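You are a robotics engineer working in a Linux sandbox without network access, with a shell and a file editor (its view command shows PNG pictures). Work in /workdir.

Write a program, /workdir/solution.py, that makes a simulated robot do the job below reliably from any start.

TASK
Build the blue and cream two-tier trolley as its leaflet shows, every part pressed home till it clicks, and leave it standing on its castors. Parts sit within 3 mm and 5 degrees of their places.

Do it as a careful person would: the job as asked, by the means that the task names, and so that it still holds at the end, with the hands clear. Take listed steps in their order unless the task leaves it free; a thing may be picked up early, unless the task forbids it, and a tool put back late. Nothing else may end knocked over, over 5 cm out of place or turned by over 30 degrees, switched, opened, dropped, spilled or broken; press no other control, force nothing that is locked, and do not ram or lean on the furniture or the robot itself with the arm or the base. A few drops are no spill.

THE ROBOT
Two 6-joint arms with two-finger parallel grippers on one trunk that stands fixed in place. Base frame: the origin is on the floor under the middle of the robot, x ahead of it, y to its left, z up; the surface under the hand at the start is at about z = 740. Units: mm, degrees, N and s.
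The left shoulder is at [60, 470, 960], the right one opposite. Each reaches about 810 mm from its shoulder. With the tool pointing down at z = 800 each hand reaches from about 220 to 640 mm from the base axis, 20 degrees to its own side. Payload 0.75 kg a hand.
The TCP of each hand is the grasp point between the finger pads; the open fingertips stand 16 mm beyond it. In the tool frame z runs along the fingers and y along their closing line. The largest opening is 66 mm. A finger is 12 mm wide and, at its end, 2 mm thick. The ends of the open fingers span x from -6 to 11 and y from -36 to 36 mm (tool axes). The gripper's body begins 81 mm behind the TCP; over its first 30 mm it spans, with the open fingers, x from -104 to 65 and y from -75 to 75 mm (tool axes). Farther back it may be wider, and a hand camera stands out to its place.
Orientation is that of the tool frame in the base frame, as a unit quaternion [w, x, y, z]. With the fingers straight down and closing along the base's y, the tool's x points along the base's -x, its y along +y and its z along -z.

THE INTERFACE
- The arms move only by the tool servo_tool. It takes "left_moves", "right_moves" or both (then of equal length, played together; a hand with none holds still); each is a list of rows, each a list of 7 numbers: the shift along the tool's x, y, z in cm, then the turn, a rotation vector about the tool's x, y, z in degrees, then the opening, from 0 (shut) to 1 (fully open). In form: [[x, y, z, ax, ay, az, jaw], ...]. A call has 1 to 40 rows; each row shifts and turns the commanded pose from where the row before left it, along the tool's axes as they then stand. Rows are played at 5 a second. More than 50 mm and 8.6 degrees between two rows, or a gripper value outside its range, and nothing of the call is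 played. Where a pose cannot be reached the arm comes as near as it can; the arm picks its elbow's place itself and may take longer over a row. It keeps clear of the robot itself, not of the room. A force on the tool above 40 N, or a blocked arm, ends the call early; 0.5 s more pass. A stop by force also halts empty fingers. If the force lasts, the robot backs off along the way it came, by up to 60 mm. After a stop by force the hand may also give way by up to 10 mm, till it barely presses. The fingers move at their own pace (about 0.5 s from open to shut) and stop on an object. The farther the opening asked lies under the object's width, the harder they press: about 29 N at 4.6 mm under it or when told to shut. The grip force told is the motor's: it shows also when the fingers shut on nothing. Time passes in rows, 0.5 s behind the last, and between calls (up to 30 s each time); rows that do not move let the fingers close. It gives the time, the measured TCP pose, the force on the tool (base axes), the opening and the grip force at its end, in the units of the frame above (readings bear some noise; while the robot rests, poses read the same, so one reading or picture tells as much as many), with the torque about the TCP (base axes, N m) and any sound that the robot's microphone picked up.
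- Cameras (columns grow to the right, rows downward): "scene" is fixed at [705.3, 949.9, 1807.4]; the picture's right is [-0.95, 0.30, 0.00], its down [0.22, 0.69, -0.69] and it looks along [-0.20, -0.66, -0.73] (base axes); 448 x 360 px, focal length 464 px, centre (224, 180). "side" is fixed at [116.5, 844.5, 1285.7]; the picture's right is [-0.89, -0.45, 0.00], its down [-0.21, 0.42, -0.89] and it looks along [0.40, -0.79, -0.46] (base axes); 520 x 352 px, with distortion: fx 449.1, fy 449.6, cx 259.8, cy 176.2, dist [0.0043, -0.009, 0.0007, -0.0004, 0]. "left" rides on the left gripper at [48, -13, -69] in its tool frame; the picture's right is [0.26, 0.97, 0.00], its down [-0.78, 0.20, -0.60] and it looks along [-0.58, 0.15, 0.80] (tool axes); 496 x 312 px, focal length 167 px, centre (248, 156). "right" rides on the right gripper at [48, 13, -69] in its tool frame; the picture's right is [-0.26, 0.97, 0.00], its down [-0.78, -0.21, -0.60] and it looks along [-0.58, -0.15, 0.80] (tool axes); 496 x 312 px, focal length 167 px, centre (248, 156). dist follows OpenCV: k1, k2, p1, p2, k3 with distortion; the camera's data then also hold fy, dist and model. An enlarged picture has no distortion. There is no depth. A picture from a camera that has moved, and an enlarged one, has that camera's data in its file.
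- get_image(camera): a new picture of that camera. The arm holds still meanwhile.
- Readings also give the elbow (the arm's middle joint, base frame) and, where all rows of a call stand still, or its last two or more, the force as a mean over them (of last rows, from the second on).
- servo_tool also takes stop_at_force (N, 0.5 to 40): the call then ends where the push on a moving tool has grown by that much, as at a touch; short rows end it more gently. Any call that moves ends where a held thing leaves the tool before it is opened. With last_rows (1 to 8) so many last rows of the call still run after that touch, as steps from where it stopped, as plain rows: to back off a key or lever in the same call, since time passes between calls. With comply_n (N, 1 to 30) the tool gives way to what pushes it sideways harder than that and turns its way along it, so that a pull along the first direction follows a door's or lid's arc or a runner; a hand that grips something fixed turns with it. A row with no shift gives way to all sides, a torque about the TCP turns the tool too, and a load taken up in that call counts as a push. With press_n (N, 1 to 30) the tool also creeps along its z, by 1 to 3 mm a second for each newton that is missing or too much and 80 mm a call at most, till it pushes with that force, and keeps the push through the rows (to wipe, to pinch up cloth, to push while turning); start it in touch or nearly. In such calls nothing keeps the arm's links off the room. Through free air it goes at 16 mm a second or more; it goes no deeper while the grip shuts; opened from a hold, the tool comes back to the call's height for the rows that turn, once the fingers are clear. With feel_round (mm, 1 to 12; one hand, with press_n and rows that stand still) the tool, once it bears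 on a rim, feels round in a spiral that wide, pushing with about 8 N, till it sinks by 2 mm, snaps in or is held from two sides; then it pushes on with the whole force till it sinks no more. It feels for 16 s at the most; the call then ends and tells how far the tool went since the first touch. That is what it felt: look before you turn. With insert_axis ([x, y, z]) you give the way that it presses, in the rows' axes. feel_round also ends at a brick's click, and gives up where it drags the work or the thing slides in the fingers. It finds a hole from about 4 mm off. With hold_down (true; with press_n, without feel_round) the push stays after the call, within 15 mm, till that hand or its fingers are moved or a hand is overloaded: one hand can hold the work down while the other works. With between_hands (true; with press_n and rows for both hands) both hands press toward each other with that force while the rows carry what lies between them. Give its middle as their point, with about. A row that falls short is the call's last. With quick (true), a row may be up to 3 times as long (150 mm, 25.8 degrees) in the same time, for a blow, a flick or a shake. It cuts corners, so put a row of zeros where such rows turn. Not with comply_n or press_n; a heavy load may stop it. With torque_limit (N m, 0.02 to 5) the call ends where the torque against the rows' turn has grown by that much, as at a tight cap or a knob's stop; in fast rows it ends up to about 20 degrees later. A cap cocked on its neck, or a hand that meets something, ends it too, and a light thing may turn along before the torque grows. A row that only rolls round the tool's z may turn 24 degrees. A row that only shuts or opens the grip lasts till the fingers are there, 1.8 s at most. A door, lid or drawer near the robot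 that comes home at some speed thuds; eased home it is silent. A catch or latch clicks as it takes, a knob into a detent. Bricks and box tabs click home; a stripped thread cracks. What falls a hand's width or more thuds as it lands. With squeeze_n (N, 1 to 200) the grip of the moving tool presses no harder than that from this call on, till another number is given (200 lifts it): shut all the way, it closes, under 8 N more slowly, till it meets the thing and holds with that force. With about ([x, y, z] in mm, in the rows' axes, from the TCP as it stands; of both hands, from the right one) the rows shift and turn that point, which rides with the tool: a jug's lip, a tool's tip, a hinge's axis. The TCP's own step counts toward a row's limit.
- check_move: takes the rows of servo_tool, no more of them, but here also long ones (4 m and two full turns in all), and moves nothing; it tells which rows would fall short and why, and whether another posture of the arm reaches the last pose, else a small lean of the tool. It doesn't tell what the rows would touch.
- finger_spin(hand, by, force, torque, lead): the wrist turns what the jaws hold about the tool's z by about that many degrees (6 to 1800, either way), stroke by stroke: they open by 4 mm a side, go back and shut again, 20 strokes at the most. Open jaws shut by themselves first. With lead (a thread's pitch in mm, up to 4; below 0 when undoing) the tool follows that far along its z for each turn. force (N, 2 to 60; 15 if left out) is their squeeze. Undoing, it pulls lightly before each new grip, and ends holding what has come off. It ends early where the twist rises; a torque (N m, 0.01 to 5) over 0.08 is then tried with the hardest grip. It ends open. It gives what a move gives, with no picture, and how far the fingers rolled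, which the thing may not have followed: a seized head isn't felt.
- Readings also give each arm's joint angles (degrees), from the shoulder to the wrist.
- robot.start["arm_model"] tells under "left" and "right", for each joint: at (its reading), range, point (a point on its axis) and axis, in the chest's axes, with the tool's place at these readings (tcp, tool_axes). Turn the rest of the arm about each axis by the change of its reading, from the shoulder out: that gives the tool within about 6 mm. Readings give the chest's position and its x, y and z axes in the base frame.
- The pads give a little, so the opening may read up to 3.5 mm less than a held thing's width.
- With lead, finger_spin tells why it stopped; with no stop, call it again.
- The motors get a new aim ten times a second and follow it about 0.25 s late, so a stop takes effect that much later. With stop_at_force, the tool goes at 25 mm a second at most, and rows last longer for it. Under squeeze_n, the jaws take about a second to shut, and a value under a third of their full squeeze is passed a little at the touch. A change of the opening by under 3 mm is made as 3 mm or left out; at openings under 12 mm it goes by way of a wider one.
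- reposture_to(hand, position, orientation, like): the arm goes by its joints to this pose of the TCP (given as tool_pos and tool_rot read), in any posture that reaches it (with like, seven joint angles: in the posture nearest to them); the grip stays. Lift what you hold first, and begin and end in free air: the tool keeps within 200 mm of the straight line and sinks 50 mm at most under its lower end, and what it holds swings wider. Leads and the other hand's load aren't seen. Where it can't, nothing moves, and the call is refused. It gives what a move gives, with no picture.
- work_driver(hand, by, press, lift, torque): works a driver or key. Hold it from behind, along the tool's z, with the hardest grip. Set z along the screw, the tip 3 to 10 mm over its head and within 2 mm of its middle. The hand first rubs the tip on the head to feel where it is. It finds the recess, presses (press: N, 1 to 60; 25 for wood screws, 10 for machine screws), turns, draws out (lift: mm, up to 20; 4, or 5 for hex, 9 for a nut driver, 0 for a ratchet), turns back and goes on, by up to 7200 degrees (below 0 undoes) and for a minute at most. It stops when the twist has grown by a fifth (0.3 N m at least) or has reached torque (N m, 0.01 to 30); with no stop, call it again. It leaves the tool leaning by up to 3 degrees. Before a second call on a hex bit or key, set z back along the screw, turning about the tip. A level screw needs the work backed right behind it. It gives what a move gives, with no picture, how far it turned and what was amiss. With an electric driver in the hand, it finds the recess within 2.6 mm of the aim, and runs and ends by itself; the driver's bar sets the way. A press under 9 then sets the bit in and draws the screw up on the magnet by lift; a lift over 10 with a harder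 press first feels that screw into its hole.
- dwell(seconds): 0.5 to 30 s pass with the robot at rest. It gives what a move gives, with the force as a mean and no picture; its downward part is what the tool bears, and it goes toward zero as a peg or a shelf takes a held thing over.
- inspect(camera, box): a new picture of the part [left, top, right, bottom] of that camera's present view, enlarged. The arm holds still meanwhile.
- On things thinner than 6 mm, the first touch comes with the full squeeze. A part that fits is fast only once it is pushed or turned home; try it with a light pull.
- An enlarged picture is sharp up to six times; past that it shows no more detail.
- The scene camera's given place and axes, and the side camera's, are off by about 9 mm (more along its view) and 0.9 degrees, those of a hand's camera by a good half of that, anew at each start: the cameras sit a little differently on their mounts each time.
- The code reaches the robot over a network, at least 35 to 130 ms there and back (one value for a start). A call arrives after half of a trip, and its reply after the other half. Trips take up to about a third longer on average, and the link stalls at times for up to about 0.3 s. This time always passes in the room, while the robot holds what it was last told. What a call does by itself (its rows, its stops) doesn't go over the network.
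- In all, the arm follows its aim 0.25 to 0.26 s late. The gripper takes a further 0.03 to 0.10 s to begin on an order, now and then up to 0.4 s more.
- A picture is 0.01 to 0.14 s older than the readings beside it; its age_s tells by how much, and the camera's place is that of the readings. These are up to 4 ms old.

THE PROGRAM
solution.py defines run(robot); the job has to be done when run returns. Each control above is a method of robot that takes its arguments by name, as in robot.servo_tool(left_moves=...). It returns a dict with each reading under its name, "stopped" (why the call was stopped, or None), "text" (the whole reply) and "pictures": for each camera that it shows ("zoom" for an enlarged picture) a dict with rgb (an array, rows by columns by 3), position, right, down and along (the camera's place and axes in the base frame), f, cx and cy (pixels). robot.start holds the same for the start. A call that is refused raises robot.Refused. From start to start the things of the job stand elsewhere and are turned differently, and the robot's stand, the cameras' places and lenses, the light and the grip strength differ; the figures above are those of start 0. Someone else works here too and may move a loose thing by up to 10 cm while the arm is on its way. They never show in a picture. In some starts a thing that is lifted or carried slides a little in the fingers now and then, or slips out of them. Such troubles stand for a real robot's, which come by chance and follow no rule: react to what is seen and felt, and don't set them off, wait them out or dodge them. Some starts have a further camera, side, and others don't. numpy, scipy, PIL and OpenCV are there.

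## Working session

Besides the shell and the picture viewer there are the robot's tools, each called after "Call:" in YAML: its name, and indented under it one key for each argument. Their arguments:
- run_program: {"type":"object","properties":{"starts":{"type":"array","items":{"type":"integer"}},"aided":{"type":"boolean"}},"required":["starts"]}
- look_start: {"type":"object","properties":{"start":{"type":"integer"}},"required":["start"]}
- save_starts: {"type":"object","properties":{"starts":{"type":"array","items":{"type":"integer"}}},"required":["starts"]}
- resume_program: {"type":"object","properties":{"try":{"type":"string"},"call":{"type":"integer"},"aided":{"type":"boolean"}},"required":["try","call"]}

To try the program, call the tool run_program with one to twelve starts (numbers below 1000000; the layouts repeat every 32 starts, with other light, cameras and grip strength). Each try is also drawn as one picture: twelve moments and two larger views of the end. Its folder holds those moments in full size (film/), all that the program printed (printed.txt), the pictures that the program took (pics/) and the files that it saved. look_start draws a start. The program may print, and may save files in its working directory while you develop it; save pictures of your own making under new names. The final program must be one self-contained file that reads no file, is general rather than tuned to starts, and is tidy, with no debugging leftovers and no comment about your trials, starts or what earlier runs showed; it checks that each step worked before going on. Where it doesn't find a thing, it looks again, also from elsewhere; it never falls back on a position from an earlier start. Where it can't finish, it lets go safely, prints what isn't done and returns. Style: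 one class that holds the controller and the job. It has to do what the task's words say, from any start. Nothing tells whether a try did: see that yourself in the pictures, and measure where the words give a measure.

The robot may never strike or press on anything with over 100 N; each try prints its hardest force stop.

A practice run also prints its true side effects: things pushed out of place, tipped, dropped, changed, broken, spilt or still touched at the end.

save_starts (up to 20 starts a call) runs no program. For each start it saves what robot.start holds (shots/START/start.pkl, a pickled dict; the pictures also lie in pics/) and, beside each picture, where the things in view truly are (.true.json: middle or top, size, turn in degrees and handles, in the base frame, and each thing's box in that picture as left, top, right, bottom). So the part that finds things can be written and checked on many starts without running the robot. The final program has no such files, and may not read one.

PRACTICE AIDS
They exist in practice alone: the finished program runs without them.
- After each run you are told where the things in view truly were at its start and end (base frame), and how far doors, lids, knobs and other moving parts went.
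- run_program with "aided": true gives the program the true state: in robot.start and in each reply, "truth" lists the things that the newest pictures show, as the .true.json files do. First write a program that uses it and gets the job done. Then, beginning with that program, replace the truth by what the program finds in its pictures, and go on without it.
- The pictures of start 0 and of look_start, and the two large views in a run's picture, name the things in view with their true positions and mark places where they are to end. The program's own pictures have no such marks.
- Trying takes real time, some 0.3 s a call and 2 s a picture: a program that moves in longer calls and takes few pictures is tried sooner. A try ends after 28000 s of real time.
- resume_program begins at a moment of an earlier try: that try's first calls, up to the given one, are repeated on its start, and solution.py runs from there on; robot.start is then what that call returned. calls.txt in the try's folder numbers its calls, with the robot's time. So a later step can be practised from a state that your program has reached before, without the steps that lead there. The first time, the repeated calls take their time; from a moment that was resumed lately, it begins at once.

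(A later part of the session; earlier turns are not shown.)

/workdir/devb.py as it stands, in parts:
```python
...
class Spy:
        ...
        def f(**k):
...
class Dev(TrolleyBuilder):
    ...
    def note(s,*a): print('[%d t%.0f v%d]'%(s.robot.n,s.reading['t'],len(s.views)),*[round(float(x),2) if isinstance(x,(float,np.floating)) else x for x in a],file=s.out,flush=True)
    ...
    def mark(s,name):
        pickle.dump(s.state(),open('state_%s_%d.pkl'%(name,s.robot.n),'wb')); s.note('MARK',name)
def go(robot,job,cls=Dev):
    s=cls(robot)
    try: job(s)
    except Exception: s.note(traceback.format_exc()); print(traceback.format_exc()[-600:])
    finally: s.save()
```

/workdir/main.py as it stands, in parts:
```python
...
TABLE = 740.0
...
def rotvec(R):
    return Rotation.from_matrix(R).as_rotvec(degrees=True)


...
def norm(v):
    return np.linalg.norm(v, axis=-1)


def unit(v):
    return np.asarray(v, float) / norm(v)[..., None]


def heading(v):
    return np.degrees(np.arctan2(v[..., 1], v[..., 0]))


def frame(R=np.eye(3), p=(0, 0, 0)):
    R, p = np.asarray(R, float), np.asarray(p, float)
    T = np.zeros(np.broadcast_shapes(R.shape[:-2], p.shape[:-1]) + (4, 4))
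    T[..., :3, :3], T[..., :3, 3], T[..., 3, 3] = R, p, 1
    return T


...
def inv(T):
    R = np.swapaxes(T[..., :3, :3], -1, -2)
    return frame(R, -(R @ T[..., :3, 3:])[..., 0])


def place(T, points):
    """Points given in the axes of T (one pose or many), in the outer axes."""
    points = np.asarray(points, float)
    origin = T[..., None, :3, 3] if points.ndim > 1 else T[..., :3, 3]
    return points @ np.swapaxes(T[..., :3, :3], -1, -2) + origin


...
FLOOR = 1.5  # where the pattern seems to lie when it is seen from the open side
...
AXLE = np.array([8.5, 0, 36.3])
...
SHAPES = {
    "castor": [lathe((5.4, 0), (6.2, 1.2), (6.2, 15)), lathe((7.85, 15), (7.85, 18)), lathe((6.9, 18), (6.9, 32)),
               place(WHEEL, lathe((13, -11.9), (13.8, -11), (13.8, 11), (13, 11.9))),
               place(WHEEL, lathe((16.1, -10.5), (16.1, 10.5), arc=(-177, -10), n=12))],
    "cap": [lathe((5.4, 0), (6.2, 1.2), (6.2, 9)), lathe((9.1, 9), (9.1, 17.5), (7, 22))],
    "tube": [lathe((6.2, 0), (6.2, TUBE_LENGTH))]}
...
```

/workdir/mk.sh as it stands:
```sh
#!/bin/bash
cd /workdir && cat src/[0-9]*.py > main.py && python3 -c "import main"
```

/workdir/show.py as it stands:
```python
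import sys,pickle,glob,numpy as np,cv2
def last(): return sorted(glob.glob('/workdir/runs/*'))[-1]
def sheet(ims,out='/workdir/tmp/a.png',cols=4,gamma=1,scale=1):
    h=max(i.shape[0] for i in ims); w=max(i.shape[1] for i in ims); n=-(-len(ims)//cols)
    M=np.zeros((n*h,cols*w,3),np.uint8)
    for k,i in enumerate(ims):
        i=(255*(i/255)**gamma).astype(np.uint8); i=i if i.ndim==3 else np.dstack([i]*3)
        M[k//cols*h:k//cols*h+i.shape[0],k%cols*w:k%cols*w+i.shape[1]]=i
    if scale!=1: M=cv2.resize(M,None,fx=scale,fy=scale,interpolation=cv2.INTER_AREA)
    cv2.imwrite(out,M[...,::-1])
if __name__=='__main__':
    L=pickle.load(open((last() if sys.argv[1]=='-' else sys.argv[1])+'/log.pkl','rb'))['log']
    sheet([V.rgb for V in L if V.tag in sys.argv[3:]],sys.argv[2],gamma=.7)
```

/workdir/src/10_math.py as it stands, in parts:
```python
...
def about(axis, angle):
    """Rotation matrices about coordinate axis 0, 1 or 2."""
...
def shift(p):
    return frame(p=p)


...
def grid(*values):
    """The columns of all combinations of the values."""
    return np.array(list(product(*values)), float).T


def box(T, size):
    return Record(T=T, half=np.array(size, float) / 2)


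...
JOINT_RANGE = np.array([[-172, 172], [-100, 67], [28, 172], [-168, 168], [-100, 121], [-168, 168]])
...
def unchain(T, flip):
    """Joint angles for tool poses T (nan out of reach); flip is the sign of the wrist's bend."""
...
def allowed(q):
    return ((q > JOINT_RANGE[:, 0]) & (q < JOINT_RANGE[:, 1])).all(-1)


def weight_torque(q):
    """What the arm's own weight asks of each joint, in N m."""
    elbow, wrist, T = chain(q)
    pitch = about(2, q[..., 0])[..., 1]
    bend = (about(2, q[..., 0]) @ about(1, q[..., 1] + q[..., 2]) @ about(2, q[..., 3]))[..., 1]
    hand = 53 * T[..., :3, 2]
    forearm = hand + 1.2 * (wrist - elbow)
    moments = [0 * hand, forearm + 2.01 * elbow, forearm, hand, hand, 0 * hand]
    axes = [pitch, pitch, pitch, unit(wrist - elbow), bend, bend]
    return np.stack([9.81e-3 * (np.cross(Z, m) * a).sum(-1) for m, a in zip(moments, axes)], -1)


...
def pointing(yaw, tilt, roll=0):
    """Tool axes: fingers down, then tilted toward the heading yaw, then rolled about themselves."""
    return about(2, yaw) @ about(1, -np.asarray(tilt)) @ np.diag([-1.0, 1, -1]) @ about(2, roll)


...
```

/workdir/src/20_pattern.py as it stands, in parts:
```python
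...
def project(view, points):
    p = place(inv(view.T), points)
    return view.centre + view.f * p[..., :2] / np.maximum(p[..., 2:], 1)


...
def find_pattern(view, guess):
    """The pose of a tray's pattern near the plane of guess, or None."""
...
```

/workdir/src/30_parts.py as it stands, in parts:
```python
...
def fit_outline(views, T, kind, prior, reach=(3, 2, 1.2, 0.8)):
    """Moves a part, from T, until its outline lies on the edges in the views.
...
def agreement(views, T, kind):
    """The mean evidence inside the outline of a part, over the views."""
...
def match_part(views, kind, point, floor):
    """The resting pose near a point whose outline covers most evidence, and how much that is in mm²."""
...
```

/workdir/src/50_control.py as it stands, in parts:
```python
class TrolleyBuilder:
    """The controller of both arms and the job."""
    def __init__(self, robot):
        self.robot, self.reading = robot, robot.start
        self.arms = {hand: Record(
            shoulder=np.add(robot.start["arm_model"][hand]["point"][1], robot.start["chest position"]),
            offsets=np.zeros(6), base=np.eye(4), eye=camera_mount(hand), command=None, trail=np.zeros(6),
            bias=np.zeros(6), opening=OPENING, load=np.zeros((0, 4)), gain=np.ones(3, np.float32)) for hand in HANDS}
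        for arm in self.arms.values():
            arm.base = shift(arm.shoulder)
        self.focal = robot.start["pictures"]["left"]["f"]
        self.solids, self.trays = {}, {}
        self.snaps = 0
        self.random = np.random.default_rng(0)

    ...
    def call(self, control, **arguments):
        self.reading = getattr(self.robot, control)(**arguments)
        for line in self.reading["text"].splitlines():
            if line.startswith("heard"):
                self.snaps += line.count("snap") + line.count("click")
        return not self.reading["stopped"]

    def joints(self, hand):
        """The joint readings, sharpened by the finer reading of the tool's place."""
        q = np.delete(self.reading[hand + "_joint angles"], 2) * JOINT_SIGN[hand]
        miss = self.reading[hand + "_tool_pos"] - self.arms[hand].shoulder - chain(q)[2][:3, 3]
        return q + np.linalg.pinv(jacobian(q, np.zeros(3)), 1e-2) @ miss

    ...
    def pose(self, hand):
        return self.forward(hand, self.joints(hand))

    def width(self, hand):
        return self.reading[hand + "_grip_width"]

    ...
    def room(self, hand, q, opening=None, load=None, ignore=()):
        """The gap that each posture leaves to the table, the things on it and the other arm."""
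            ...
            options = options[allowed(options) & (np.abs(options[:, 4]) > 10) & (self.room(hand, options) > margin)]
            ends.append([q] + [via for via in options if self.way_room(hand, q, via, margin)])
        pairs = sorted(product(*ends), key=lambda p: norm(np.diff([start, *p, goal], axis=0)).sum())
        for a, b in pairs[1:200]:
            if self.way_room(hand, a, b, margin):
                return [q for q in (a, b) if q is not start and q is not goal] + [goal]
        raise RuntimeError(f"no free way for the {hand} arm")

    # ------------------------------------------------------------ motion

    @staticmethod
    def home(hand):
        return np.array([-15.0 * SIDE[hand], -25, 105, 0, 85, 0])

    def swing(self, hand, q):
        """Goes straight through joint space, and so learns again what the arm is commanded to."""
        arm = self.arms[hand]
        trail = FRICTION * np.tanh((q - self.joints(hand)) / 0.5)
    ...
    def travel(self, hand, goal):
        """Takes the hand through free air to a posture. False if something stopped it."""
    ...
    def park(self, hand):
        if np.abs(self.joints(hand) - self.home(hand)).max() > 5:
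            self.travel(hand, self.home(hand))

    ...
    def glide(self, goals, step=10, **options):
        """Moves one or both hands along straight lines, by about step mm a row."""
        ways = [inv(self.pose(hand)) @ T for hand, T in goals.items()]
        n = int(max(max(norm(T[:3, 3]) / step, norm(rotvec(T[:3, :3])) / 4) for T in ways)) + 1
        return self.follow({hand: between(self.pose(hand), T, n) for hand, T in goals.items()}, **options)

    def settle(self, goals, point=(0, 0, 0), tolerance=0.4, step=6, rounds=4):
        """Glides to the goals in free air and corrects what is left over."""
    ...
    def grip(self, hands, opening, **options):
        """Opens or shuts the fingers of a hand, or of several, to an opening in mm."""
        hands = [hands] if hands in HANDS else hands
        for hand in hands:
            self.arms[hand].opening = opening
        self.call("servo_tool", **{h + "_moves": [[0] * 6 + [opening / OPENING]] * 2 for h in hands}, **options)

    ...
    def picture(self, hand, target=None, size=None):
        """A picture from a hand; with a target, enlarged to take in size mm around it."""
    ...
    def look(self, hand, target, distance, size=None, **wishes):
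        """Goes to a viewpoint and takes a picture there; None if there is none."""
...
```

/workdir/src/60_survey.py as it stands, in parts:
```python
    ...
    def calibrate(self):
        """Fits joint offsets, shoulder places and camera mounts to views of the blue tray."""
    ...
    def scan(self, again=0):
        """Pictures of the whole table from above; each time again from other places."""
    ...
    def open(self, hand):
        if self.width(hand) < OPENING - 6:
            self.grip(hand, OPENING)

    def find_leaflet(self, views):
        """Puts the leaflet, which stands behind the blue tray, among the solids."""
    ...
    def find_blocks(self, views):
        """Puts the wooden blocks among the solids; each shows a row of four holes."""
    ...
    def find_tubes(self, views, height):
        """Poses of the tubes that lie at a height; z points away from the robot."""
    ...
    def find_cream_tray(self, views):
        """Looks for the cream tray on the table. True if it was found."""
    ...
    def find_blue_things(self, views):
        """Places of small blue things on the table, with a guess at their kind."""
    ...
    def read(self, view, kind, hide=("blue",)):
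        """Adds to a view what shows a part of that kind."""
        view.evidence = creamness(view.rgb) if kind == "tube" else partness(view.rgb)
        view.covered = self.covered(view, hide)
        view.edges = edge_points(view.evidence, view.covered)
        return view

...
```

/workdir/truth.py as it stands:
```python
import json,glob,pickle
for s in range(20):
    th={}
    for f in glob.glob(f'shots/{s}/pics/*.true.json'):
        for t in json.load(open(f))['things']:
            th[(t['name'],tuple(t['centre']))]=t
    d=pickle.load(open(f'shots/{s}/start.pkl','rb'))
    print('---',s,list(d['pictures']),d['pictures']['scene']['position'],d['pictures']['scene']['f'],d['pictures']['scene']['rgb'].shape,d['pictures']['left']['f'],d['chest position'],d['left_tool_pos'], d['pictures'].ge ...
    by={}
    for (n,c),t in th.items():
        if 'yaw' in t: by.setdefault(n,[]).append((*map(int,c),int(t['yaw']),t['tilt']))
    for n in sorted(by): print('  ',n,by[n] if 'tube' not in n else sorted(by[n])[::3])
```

```bash
cd /workdir; cat >> devb.py <<'E'
def castor_truth(L,near):
    c=min((t for t in L if t['name']=='blue castor'),key=lambda t:norm(np.array(t['centre'])-near)); p=np.array(c['centre'])
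    sw=min((t for t in L if 'swivel' in t['name']),key=lambda t:norm(np.array(t['pivot'])-p)); wh=[t for t in L if t['name']==sw['name'].replace('swivel','wheel')][0]
    z=unit(sw['axis']); d=np.array(wh['pivot'])-p; z=z*np.sign(z@d); x=unit(np.cross(wh['axis'],z)); x=x*np.sign(x@d)
    R=np.c_[x,np.cross(z,x),z]; return frame(R,(p-9*z+wh['pivot']-R@[8.5,0,36.3])/2)
def load(run):
    D=pickle.load(open('/workdir/runs/'+run+'/log.pkl','rb')); s=TrolleyBuilder.__new__(TrolleyBuilder); s.__dict__.update(D['state']); s.reading=D['start']
    for V in D['log']: V.rgb=V.rgb.astype(np.float32)
    return s,D['log']
def overlay(V,T,kind,edges=True):
    im=np.clip(255*(np.clip(V.rgb,0,255)/255)**.6,0,255).astype(np.uint8).copy()
    if edges and hasattr(V,'edges'):
        for u,v in V.edges: cv2.circle(im,(int(u),int(v)),1,(0,255,0),-1)
    for T in (T if isinstance(T,list) else [T]):
        for piece in SHAPES[kind]:
            hull=cv2.convexHull(np.round((np.clip(project(V,place(T,piece)),-4000,4000)-.5)*8).astype(np.int32)); cv2.polylines(im,[hull],True,(255,0,0),1,cv2.LINE_AA,shift=3)
    return im
E
cat > tmp/t1.py <<'E'
import sys; sys.path.insert(0,'/workdir')
from devb import *
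from show import sheet
for run in sys.argv[1:]:
    s,L=load(run); ims=[]
    for tag in sorted({V.tag for V in L if V.tag[0]=='p' and V.tag[1].isdigit()}):
        views=[s.read(V,'castor') for V in L if V.tag==tag]; p=views[0].point
        t0=time.time()
        res={k:match_part(views,k,p,TABLE) for k in('castor','cap')}
        kind=max(res,key=lambda k:res[k][0]); T0=res[kind][1]; t1=time.time()
        T=fit_outline(views,T0,kind,[.03]*3+[.1]*3)
        msg='%s %s %s %.0f/%.0f ag %.2f %.1fs %.1fs'%(run,tag,kind,res['castor'][0],res['cap'][0],agreement(views,T,kind),t1-t0,time.time()-t1)
        try:
            if kind=='castor':
                Tt=castor_truth(views[-1].truth,p); print(msg,'dp',place(T,AXLE)-place(Tt,AXLE),'dr',rotvec((inv(Tt)@T)[:3,:3]),'tilt %.0f'%np.degrees(np.arccos(T[2,2])),'low %.1f'%place(T,np.vstack(SHAPES[kind]))[:,2].min())
            else:
                c=min((t for t in views[-1].truth if t['name']=='blue end cap'),key=lambda t:norm(np.array(t['centre'])-p))
                print(msg,'dp',place(T,[0,0,11])-c['centre'],'yaw %.0f'%heading(T[:3,2]),c['yaw'],c['tilt'],'tilt %.0f'%np.degrees(np.arccos(T[2,2])),'low %.1f'%place(T,np.vstack(SHAPES[kind]))[:,2].min())
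        except Exception as e: print(msg,e)
        ims+=[overlay(V,T,kind)[:,92:404] for V in views]+[np.zeros((312,312,3),np.uint8)]*(3-len(views))
    sheet(ims,'/workdir/tmp/%s.png'%run,cols=6,scale=.8)
E
python3 tmp/t1.py 012_start1 012_start4 012_start5 012_start6 012_start19
```

```text
012_start1 p0 cap -188/301 ag 0.76 0.9s 0.0s dp [ 2.2   2.37 -0.11] yaw 133 -48.0 90 tilt 90 low 739.8
012_start1 p1 castor 987/438 ag 0.78 0.9s 0.1s dp [1.37 2.58 1.06] dr [ 0.73 -2.09  1.48] tilt 94 low 740.6
012_start1 p2 castor 1135/449 ag 0.79 0.9s 0.1s dp [0.62 2.28 1.1 ] dr [-0.11 -1.41  1.96] tilt 57 low 740.1
012_start1 p3 cap -338/269 ag 0.71 0.9s 0.0s dp [-1.12  2.87  0.46] yaw -99 78.0 90 tilt 88 low 740.4
012_start1 p4 cap -488/261 ag 0.68 0.8s 0.0s dp [-1.37  4.46  0.17] yaw -118 62.0 90 tilt 89 low 740.1
012_start1 p5 cap -592/261 ag 0.67 0.9s 0.0s dp [-1.13  0.64  0.03] yaw 61 -118.0 90 tilt 89 low 739.9
012_start1 p6 castor 934/361 ag 0.70 0.9s 0.1s dp [-1.61  2.27  0.39] dr [-0.18 -0.04  2.39] tilt 59 low 740.0
012_start1 p7 castor 1009/444 ag 0.83 0.8s 0.1s dp [-3.72  3.39  0.17] dr [-0.16 -0.6  -0.69] tilt 58 low 739.6
012_start4 p0 cap -556/299 ag 0.80 0.8s 0.0s dp [ 0.2   4.55 -0.01] yaw 111 -70.0 90 tilt 87 low 739.8
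012_start4 p1 cap -539/309 ag 0.84 0.8s 0.0s dp [-0.37  3.13  0.74] yaw 80 -101.0 90 tilt 91 low 740.6
012_start4 p2 cap -297/303 ag 0.75 0.8s 0.0s dp [-1.66  3.14  0.93] yaw 77 -105.0 90 tilt 87 low 740.8
012_start4 p3 castor 1418/479 ag 0.82 0.8s 0.1s dp [-3.69  7.06  0.28] dr [-0.51  0.91  0.11] tilt 60 low 740.1
012_start4 p4 castor 977/402 ag 0.79 0.8s 0.1s dp [-3.98  3.98 -0.18] dr [-1.2   1.62 -3.3 ] tilt 60 low 739.1
012_start4 p5 cap -500/297 ag 0.76 0.8s 0.0s dp [-3.92  6.12 -0.72] yaw 84 -97.0 90 tilt 88 low 739.1
012_start4 p6 castor 1142/397 ag 0.79 0.9s 0.1s dp [-7.66  4.5   0.34] dr [-0.98  0.77 -2.02] tilt 59 low 739.9
012_start4 p7 castor 1111/433 ag 0.86 0.8s 0.1s dp [-7.74  5.67  0.32] dr [-1.44  0.16 -0.56] tilt 59 low 740.0
012_start5 p0 cap -498/304 ag 0.77 0.8s 0.0s dp [ 6.09 -0.79  0.78] yaw 43 -137.0 90 tilt 89 low 740.7
012_start5 p1 cap -376/293 ag 0.81 0.9s 0.0s dp [ 7.    0.65 -0.68] yaw 163 -17.0 90 tilt 90 low 739.3
012_start5 p2 cap -512/285 ag 0.74 0.8s 0.0s dp [ 5.5  -1.63  0.35] yaw 83 -95.0 90 tilt 86 low 740.1
012_start5 p3 castor 1103/299 ag 0.78 0.8s 0.1s dp [5.05 0.21 0.28] dr [-0.11 -0.19  0.44] tilt 1 low 740.5
012_start5 p4 castor 944/399 ag 0.83 0.9s 0.1s dp [ 5.05 -0.42  0.66] dr [ 0.26 -0.11 -2.07] tilt 90 low 740.3
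012_start5 p5 cap 259/298 ag 0.74 0.9s 0.0s dp [ 4.65 -0.7   0.58] yaw -101 81.0 90 tilt 85 low 740.4
012_start5 p6 castor 382/165 ag 0.18 0.9s 0.1s dp [ 3.73 16.1  17.05] dr [  0.35 -40.27  25.65] tilt 22 low 739.4
012_start5 p7 castor 910/390 ag 0.74 0.9s 0.1s dp [ 4.29 -0.44  0.24] dr [-0.47 -1.56  0.33] tilt 57 low 739.1
012_start5 p8 castor 1123/432 ag 0.89 0.9s 0.1s dp [ 3.5   0.13 -0.52] dr [-1.15  0.6  -0.53] tilt 59 low 739.3
012_start6 p0 cap -448/296 ag 0.77 0.9s 0.0s dp [-2.66 -2.98  0.52] yaw -145 36.0 90 tilt 91 low 740.3
012_start6 p1 cap -116/281 ag 0.74 0.8s 0.0s dp [-1.53 -3.13  0.61] yaw 158 -20.0 90 tilt 92 low 740.4
012_start6 p2 cap -72/311 ag 0.75 0.8s 0.0s dp [-1.07 -3.04  0.57] yaw 74 -105.0 90 tilt 89 low 740.5
012_start6 p3 castor 1143/442 ag 0.75 0.8s 0.1s dp [ 0.47 -3.1  -0.09] dr [-2.13  0.8  -3.57] tilt 92 low 739.1
012_start6 p4 castor 1193/322 ag 0.79 0.8s 0.1s dp [-0.8  -3.94  0.81] dr [ 1.62 -1.73  0.12] tilt 11 low 740.7
012_start6 p5 castor 1018/422 ag 0.85 0.8s 0.1s dp [-0.15 -2.05  0.73] dr [ 0.06 -0.71 -0.69] tilt 58 low 740.1
012_start6 p6 cap -818/5 ag 0.12 0.8s 0.0s dp [-44.56  26.58   0.18] yaw 167 -104.0 90 tilt 88 low 740.0
012_start6 p7 castor 1018/435 ag 0.79 0.8s 0.1s dp [ 2.   -3.45 -0.27] dr [-0.59  0.98 -2.29] tilt 60 low 739.2
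012_start19 p0 cap -509/340 ag 0.86 0.8s 0.0s dp [0.08 2.55 0.47] yaw 98 -82.0 90 tilt 90 low 740.3
012_start19 p1 cap -136/346 ag 0.84 0.8s 0.0s dp [-0.1   3.19  0.67] yaw 179 -1.0 90 tilt 89 low 740.6
012_start19 p2 cap 90/351 ag 0.86 0.8s 0.0s dp [0.07 3.45 0.43] yaw 133 -47.0 90 tilt 92 low 740.1
012_start19 p3 cap 120/297 ag 0.77 0.8s 0.0s dp [-1.59  4.14  1.1 ] yaw -172 8.0 90 tilt 88 low 741.0
012_start19 p4 castor 1225/462 ag 0.88 0.8s 0.1s dp [-1.21  3.65  0.42] dr [0.37 0.25 0.55] tilt 59 low 740.2
012_start19 p5 castor 1119/470 ag 0.87 0.8s 0.1s dp [-1.68  3.11 -0.01] dr [-0.76  0.25 -1.77] tilt 59 low 739.5
012_start19 p6 castor 1078/428 ag 0.87 0.8s 0.1s dp [-1.83  4.04  0.14] dr [-0.17  0.34 -1.4 ] tilt 59 low 739.8
012_start19 p7 castor 1080/422 ag 0.88 0.8s 0.1s dp [-3.86  4.09  0.27] dr [0.04 0.94 2.27] tilt 60 low 739.8
```

View /workdir/tmp/012_start5.png

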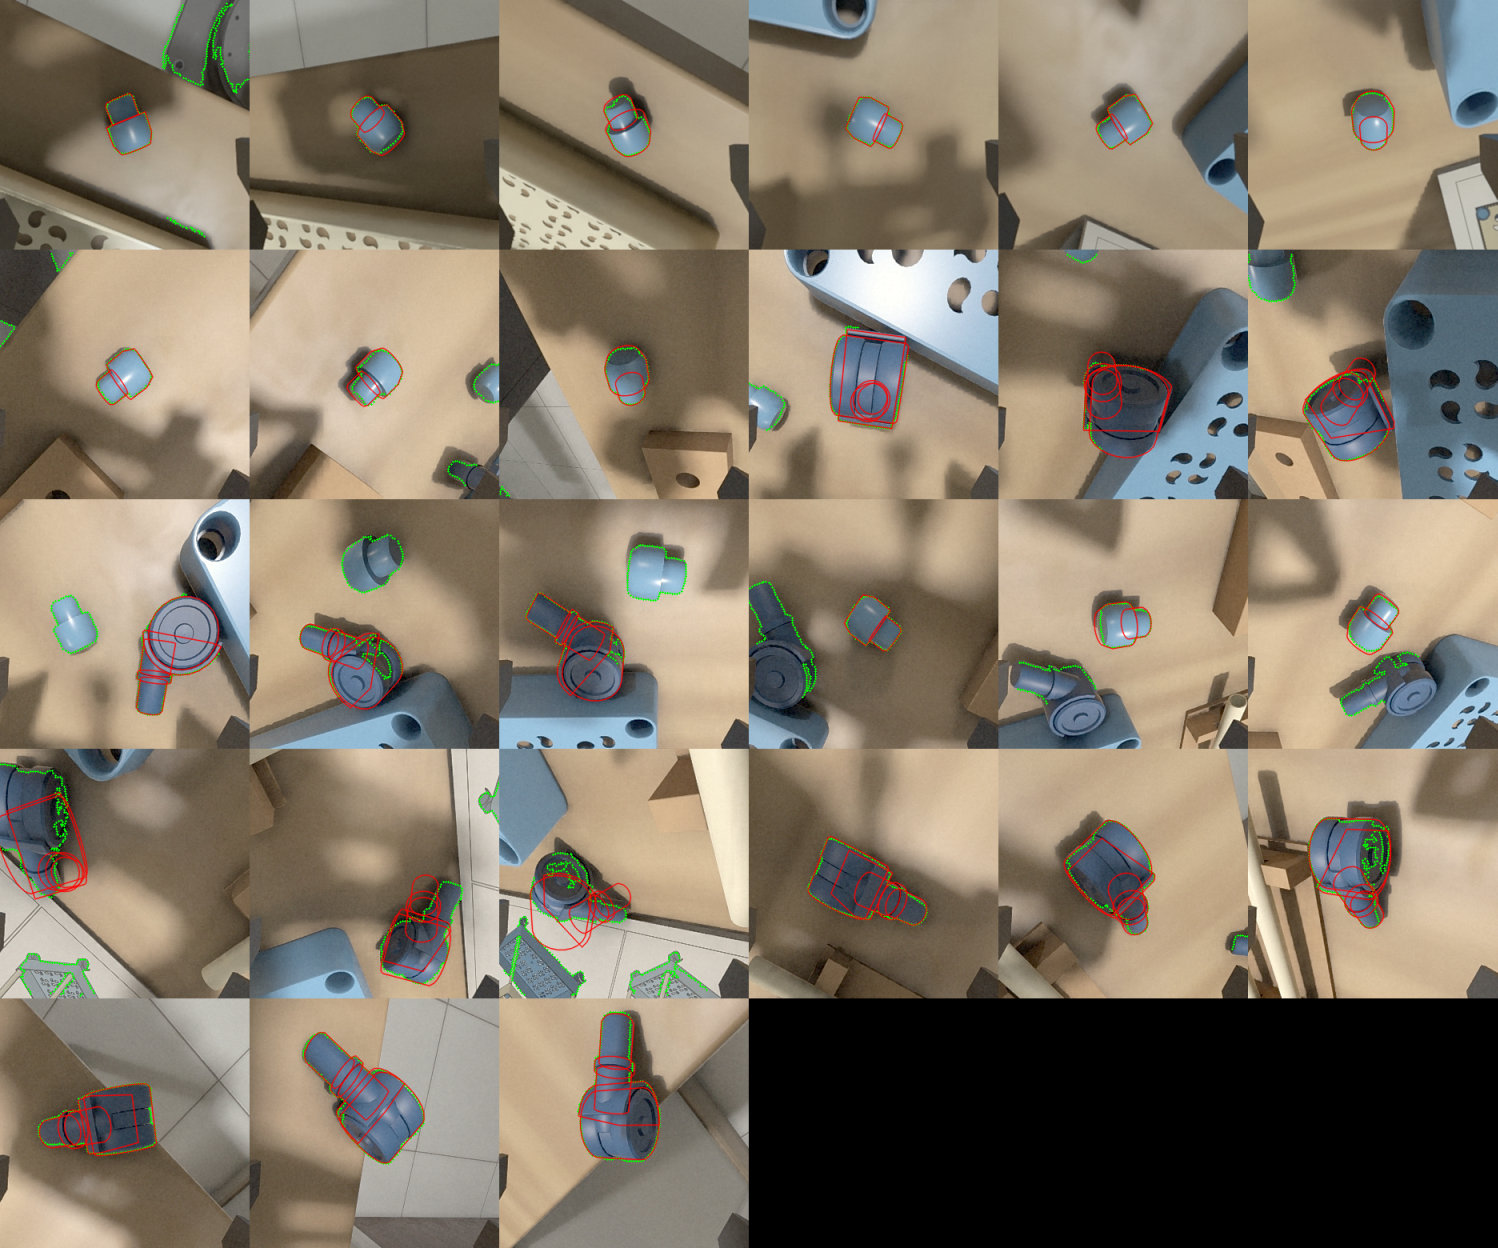

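```bash
cd /workdir
python3 - <<'E'
import re
p='/workdir/src/10_math.py'; s=open(p).read()
s=s.replace('''def weight_torque(q):''','''def strain(q):
    """A cost for postures near full stretch, near a joint's end or with a straight wrist."""
    ends = np.minimum(q - JOINT_RANGE[:, 0], JOINT_RANGE[:, 1] - q)
    bend = np.abs(q[..., 4])
    cost = 30 * (np.clip(1 - ends / 20, 0, 1) ** 2).sum(-1) + 40 * np.clip(2 - bend / 18, 0, 2) ** 2
    return np.where(allowed(q) & (bend > 13), cost + 0.08 * np.abs(q[..., 3]), np.inf)


def weight_torque(q):''')
open(p,'w').write(s)
p='/workdir/src/50_control.py'; s=open(p).read()
s=s.replace('''    # ------------------------------------------------------------ motion
''','''    def plan(self, hand, ways, cost=0, margin=0, **room):
        """The best of several ways, each a row of tool poses, that the arm can follow; or None."""
        arm = self.arms[hand]
        q = np.concatenate([unchain(inv(arm.base) @ ways, flip) - arm.offsets for flip in (1, -1)])
        cost = (np.tile(cost + np.zeros(len(ways)), 2) + strain(q).max(1)
                + 0.02 * np.abs(q[:, 0] - self.joints(hand)).sum(1))
        cost[np.isnan(cost) | (np.abs(q - np.roll(q, 1, 1))[:, 1:] > 50).any((1, 2))] = np.inf
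        order, best = np.argsort(cost)[:np.isfinite(cost).sum()], None
        for some in np.array_split(order, len(order) * q.shape[1] // 150 + 1):
            if len(some) == 0 or (best and cost[some[0]] > best.cost):
                break
            gap = self.room(hand, q[some].reshape(-1, 6), **room).reshape(len(some), -1).min(1) - margin
            total = np.where(gap > 0, cost[some] + 20 * np.exp(-np.abs(gap) / 3), np.inf)
            i = some[total.argmin()]
            if total.min() < (best.cost if best else np.inf):
                best = Record(hand=hand, index=i % len(ways), poses=ways[i % len(ways)], q=q[i], cost=total.min())
        return best

    # ------------------------------------------------------------ motion
''')
s=s.replace("self.solids, self.trays = {}, {}","self.solids, self.trays, self.parts = {}, {}, {}")
open(p,'w').write(s)
E
cat > solution.py <<'E'
import sys; sys.path.insert(0,'/workdir')
from devb import *
def job(s):
    views=s.calibrate()+s.scan()
    s.find_leaflet(views); s.find_blocks(views); s.find_cream_tray(views); s.park('right')
    tubes=s.find_tubes(views,22); things=s.find_blue_things(views)
    for i,t in enumerate(things): s.solids['t%d'%i]=box(shift(t.point),[55,55,80])
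    s.tubes=tubes
    s.mark('survey')
    h='right'; C=s.trays['cream']
    side,lean,flip=grid((1,-1),range(-40,41,10),(0,180))
    G=C@shift(np.c_[0*side,side*87.3,0*side+34-24+16])@frame(about(1,lean)@pointing(flip,0))@shift([-3.5,0,0])
    ways=np.stack([shift(Z*70)@G,G,shift(Z*40)@G],1)
    P=s.plan(h,ways,np.abs(lean)*.5,opening=24,ignore=['cream']); s.note('plan',side[P.index],lean[P.index],flip[P.index],P.q)
    s.grip(h,24); s.travel(h,P.q[0]); s.settle({h:shift(Z*30)@P.poses[1]}); s.glide({h:P.poses[1]})
    s.note('err',(inv(P.poses[1])@s.pose(h))[:3,3],s.reading[h+'_ft_force'])
    s.grip(h,0); s.note('w',s.width(h)); H=inv(s.pose(h))@C
    def see(t):
        V=s.picture(h); f=find_pattern(V,s.pose(h)@H@shift(Z*FLOOR))
        if f: D=inv(s.pose(h)@H)@f.T; s.note(t,len(f.points),'d',D[:3,3],'r',rotvec(D[:3,:3]),'abs',f.T[:3,3],f.T[:3,2],'F',s.reading[h+'_ft_force'],s.reading[h+'_ft_torque'],s.width(h))
        else: s.note(t,'none')
        s.note('truth',[(t['centre'],t['yaw'],t['tilt']) for t in V.truth if t['name']=='cream trolley tray'],'pose',s.pose(h)[:3,3],s.pose(h)[:3,2])
    see('gripped')
    s.glide({h:shift(Z*15)@P.poses[1]},5); see('up15')
    s.glide({h:shift(Z*60)@P.poses[1]},5); see('up60')
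    s.call('dwell',seconds=10); see('later')
    s.glide({h:shift(Z*120)@P.poses[1]},20); see('up120')
    s.tag='rest'
    for d in ([-1,0,.5],[0,1,.6],[-.3,0,1]): s.look('left',place(tubes[0],Z*90),200,size=200,direction=d)
    s.glide({h:P.poses[1]},5); s.grip(h,24); s.glide({h:P.poses[0]})
def run(robot): go(robot,job)
E
./mk.sh; python3 truth.py | grep -E "blue trolley|cream trolley" | paste - -
```

```text
   blue trolley tray [(500, 10, 757, -90, 180)]	   cream trolley tray [(480, -361, 757, -6, 0)]
   blue trolley tray [(500, 60, 757, -90, 180)]	   cream trolley tray [(454, -360, 757, -89, 0)]
   blue trolley tray [(500, 10, 757, -90, 180)]	   cream trolley tray [(564, -389, 757, 14, 0)]
   blue trolley tray [(500, 60, 757, -90, 180)]	   cream trolley tray [(515, -365, 757, 76, 0)]
   blue trolley tray [(550, 60, 757, -90, 180)]	   cream trolley tray [(503, -370, 757, -112, 0)]
   blue trolley tray [(500, -40, 757, -90, 180)]	   cream trolley tray [(403, -370, 757, -92, 0)]
   blue trolley tray [(500, -90, 757, -90, 180)]	   cream trolley tray [(488, -425, 757, -170, 0)]
   blue trolley tray [(500, 10, 757, -90, 180)]	   cream trolley tray [(488, -308, 757, -4, 0)]
   blue trolley tray [(500, 60, 757, -90, 180)]	   cream trolley tray [(447, -290, 757, 14, 0)]
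   blue trolley tray [(500, -90, 757, -90, 180)]	   cream trolley tray [(476, -508, 757, 101, 0)]
   blue trolley tray [(500, 60, 757, -90, 180)]	   cream trolley tray [(514, -365, 757, -168, 0)]
   blue trolley tray [(500, -40, 757, -90, 180)]	   cream trolley tray [(466, -429, 757, 4, 0)]
   blue trolley tray [(501, -40, 757, -90, 180)]	   cream trolley tray [(457, -409, 757, -170, 0)]
   blue trolley tray [(450, 10, 757, -90, 180)]	   cream trolley tray [(420, -331, 757, 7, 0)]
   blue trolley tray [(500, -40, 757, -90, 180)]	   cream trolley tray [(475, -372, 757, -84, 0)]
   blue trolley tray [(500, 10, 757, -90, 180)]	   cream trolley tray [(465, -398, 757, 80, 0)]
   blue trolley tray [(500, 60, 757, -90, 180)]	   cream trolley tray [(419, -331, 757, 2, 0)]
   blue trolley tray [(550, 60, 757, -90, 180)]	   cream trolley tray [(642, -313, 757, 66, 0)]
   blue trolley tray [(500, 60, 757, -90, 180)]	   cream trolley tray [(412, -321, 757, 78, 0)]
   blue trolley tray [(550, -140, 757, -90, 180)]	   cream trolley tray [(595, -519, 757, -164, 0)]
```

Call:
run_program:
  starts: [0]
  aided: true

```text
start 0: the program ran to its end; ended at 189 s after 148 calls; force stops 0; side effects: none; picture: runs/013_start0/film.png
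truly, at the start (base frame, mm): blue trolley tray middle [500.0, 10.0, 757.0], turned -90.0 degrees; blue castor middle [653.0, 357.0, 749.0], turned -80.0 degrees; blue castor middle [557.0, 454.0, 749.0], turned -161.0 degrees; blue castor middle [470.0, 187.0, 749.0], turned -168.0 degrees; blue castor middle [366.0, 138.0, 749.0], turned -135.0 degrees; cream tube middle [520.0, 388.0, 762.0], turned -90.0 degrees; cream tube middle [520.0, 343.0, 762.0], turned -90.0 degrees; cream tube middle [520.0, 298.0, 762.0], turned -90.0 degrees; cream tube middle [520.0, 253.0, 762.0], turned -90.0 degrees; cream trolley tray middle [480.0, -361.0, 757.0], turned -6.0 degrees; blue end cap middle [575.0, 190.0, 749.0], turned 80.0 degrees; blue end cap middle [374.0, 17.0, 749.0], turned -43.0 degrees; blue end cap middle [395.0, -175.0, 749.0], turned 48.0 degrees; blue end cap middle [269.0, -2.0, 749.0], turned 119.0 degrees; fourth blue castor swivel middle [382.0, 154.0, 755.0], turned to 0.3 degrees (shut 0.0, open 360.0); fourth blue castor wheel middle [386.0, 158.0, 756.0], turned to -2.8 degrees (shut 0.0, open 360.0)
truly, at the end (base frame, mm): blue trolley tray middle [500.0, 10.0, 757.0], turned -90.0 degrees; blue castor middle [653.0, 357.0, 749.0], turned -80.0 degrees; blue castor middle [557.0, 454.0, 749.0], turned -161.0 degrees; blue castor middle [470.0, 187.0, 749.0], turned -168.0 degrees; blue castor middle [366.0, 138.0, 749.0], turned -135.0 degrees; cream tube middle [520.0, 388.0, 762.0], turned -90.0 degrees; cream tube middle [520.0, 343.0, 762.0], turned -90.0 degrees; cream tube middle [520.0, 298.0, 762.0], turned -90.0 degrees; cream tube middle [520.0, 253.0, 762.0], turned -90.0 degrees; cream trolley tray middle [482.0, -360.0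, 757.0], turned -6.0 degrees; blue end cap middle [575.0, 190.0, 749.0], turned 80.0 degrees; blue end cap middle [374.0, 17.0, 749.0], turned -43.0 degrees; blue end cap middle [395.0, -175.0, 749.0], turned 48.0 degrees; blue end cap middle [269.0, -2.0, 749.0], turned 119.0 degrees; third blue castor wheel middle [497.0, 194.0, 756.0], turned to -1.9 degrees (shut 0.0, open 360.0); third blue castor swivel middle [491.0, 192.0, 755.0], turned to 0.3 degrees (shut 0.0, open 360.0)
truly, parts that move: fourth blue castor swivel turns from 0 (shut) to 360 (open) degrees: 0.3 at the start, 0.3 to 0.3 on the way, 0.3 at the end; fourth blue castor wheel turns from 0 (shut) to 360 (open) degrees: -2.8 at the start, -2.8 to -2.8 on the way, -2.8 at the end; third blue castor swivel turns from 0 (shut) to 360 (open) degrees: 0.3 at the start, 0.3 to 0.3 on the way, 0.3 at the end; third blue castor wheel turns from 0 (shut) to 360 (open) degrees: -1.9 at the start, -1.9 to -1.9 on the way, -1.9 at the end; second blue castor swivel turns from 0 (shut) to 360 (open) degrees: 0.3 at the start, 0.3 to 0.3 on the way, 0.3 at the end; second blue castor wheel turns from 0 (shut) to 360 (open) degrees: -1.9 at the start, -1.9 to -1.9 on the way, -1.9 at the end
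```

```bash
cd /workdir; sed -n '/MARK/,$p' runs/013_start0/notes.txt; python3 show.py - tmp/a.png rest job see
```

```text
[113 t129 v35] MARK survey
[113 t129 v35] plan -1.0 0.0 0.0 [[  4.46  24.58 100.57  -3.5   57.21  12.52]
 [  4.44  33.1  102.28  -3.53  46.98  12.54]
 [  4.45  28.01 101.68  -3.51  52.67  12.53]]
[121 t143 v35] err [-0.4   0.38 -1.04] [0.0, 0.6, 2.1]
[122 t144 v35] w 1.6
[124 t145 v36] gripped 47 d [-0.44  1.35  2.46] r [0.4  0.19 0.17] abs [ 489.26 -358.64  742.37] [ 0.   -0.01  1.  ] F [0.4, -0.2, 4.4] [-0.03, 0.13, -0.12] 1.6
[124 t145 v36] truth [([480.0, -360.0, 757.0], -6.0, 0)] pose [ 484.59 -446.13  766.99] [ 0.01  0.   -1.  ]
[127 t148 v37] up15 45 d [-0.89  1.04  1.76] r [-0.28  0.17  0.37] abs [ 487.13 -359.84  755.27] [0.01 0.01 1.  ] F [-2.0, -1.0, -5.3] [-0.08, -0.08, 0.06] 1.6
[127 t148 v37] truth [([479.0, -360.0, 770.0], -5.0, 1)] pose [ 483.45 -446.98  780.97] [-0.  0. -1.]
[130 t152 v38] up60 44 d [-0.77  1.24  1.38] r [-0.16  0.11  0.37] abs [ 488.87 -359.48  798.19] [0.01 0.01 1.  ] F [1.3, 0.0, -5.5] [-0.09, -0.06, -0.02] 1.6
[130 t152 v38] truth [([480.0, -360.0, 813.0], -5.0, 1)] pose [ 484.93 -446.79  824.29] [-0. -0. -1.]
[133 t164 v39] later 44 d [-0.83  1.06  1.59] r [-0.36  0.19  0.43] abs [ 491.65 -360.13  801.28] [0.   0.01 1.  ] F [1.4, -0.5, -4.2] [-0.05, 0.0, 0.07] 1.6
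[133 t164 v39] truth [([483.0, -360.0, 816.0], -6.0, 1)] pose [ 487.25 -447.27  827.07] [ 0.01  0.   -1.  ]
[136 t166 v40] up120 42 d [-0.82  1.12  1.51] r [-0.22  0.22  0.36] abs [ 489.05 -359.86  858.71] [0.01 0.01 1.  ] F [0.0, -0.6, -4.8] [-0.06, -0.07, -0.02] 1.6
[136 t166 v40] truth [([480.0, -360.0, 873.0], -6.0, 1)] pose [ 484.79 -447.08  884.53] [-0.  0. -1.]
[148 t189 v43] real 86 s cpu 8 s
```

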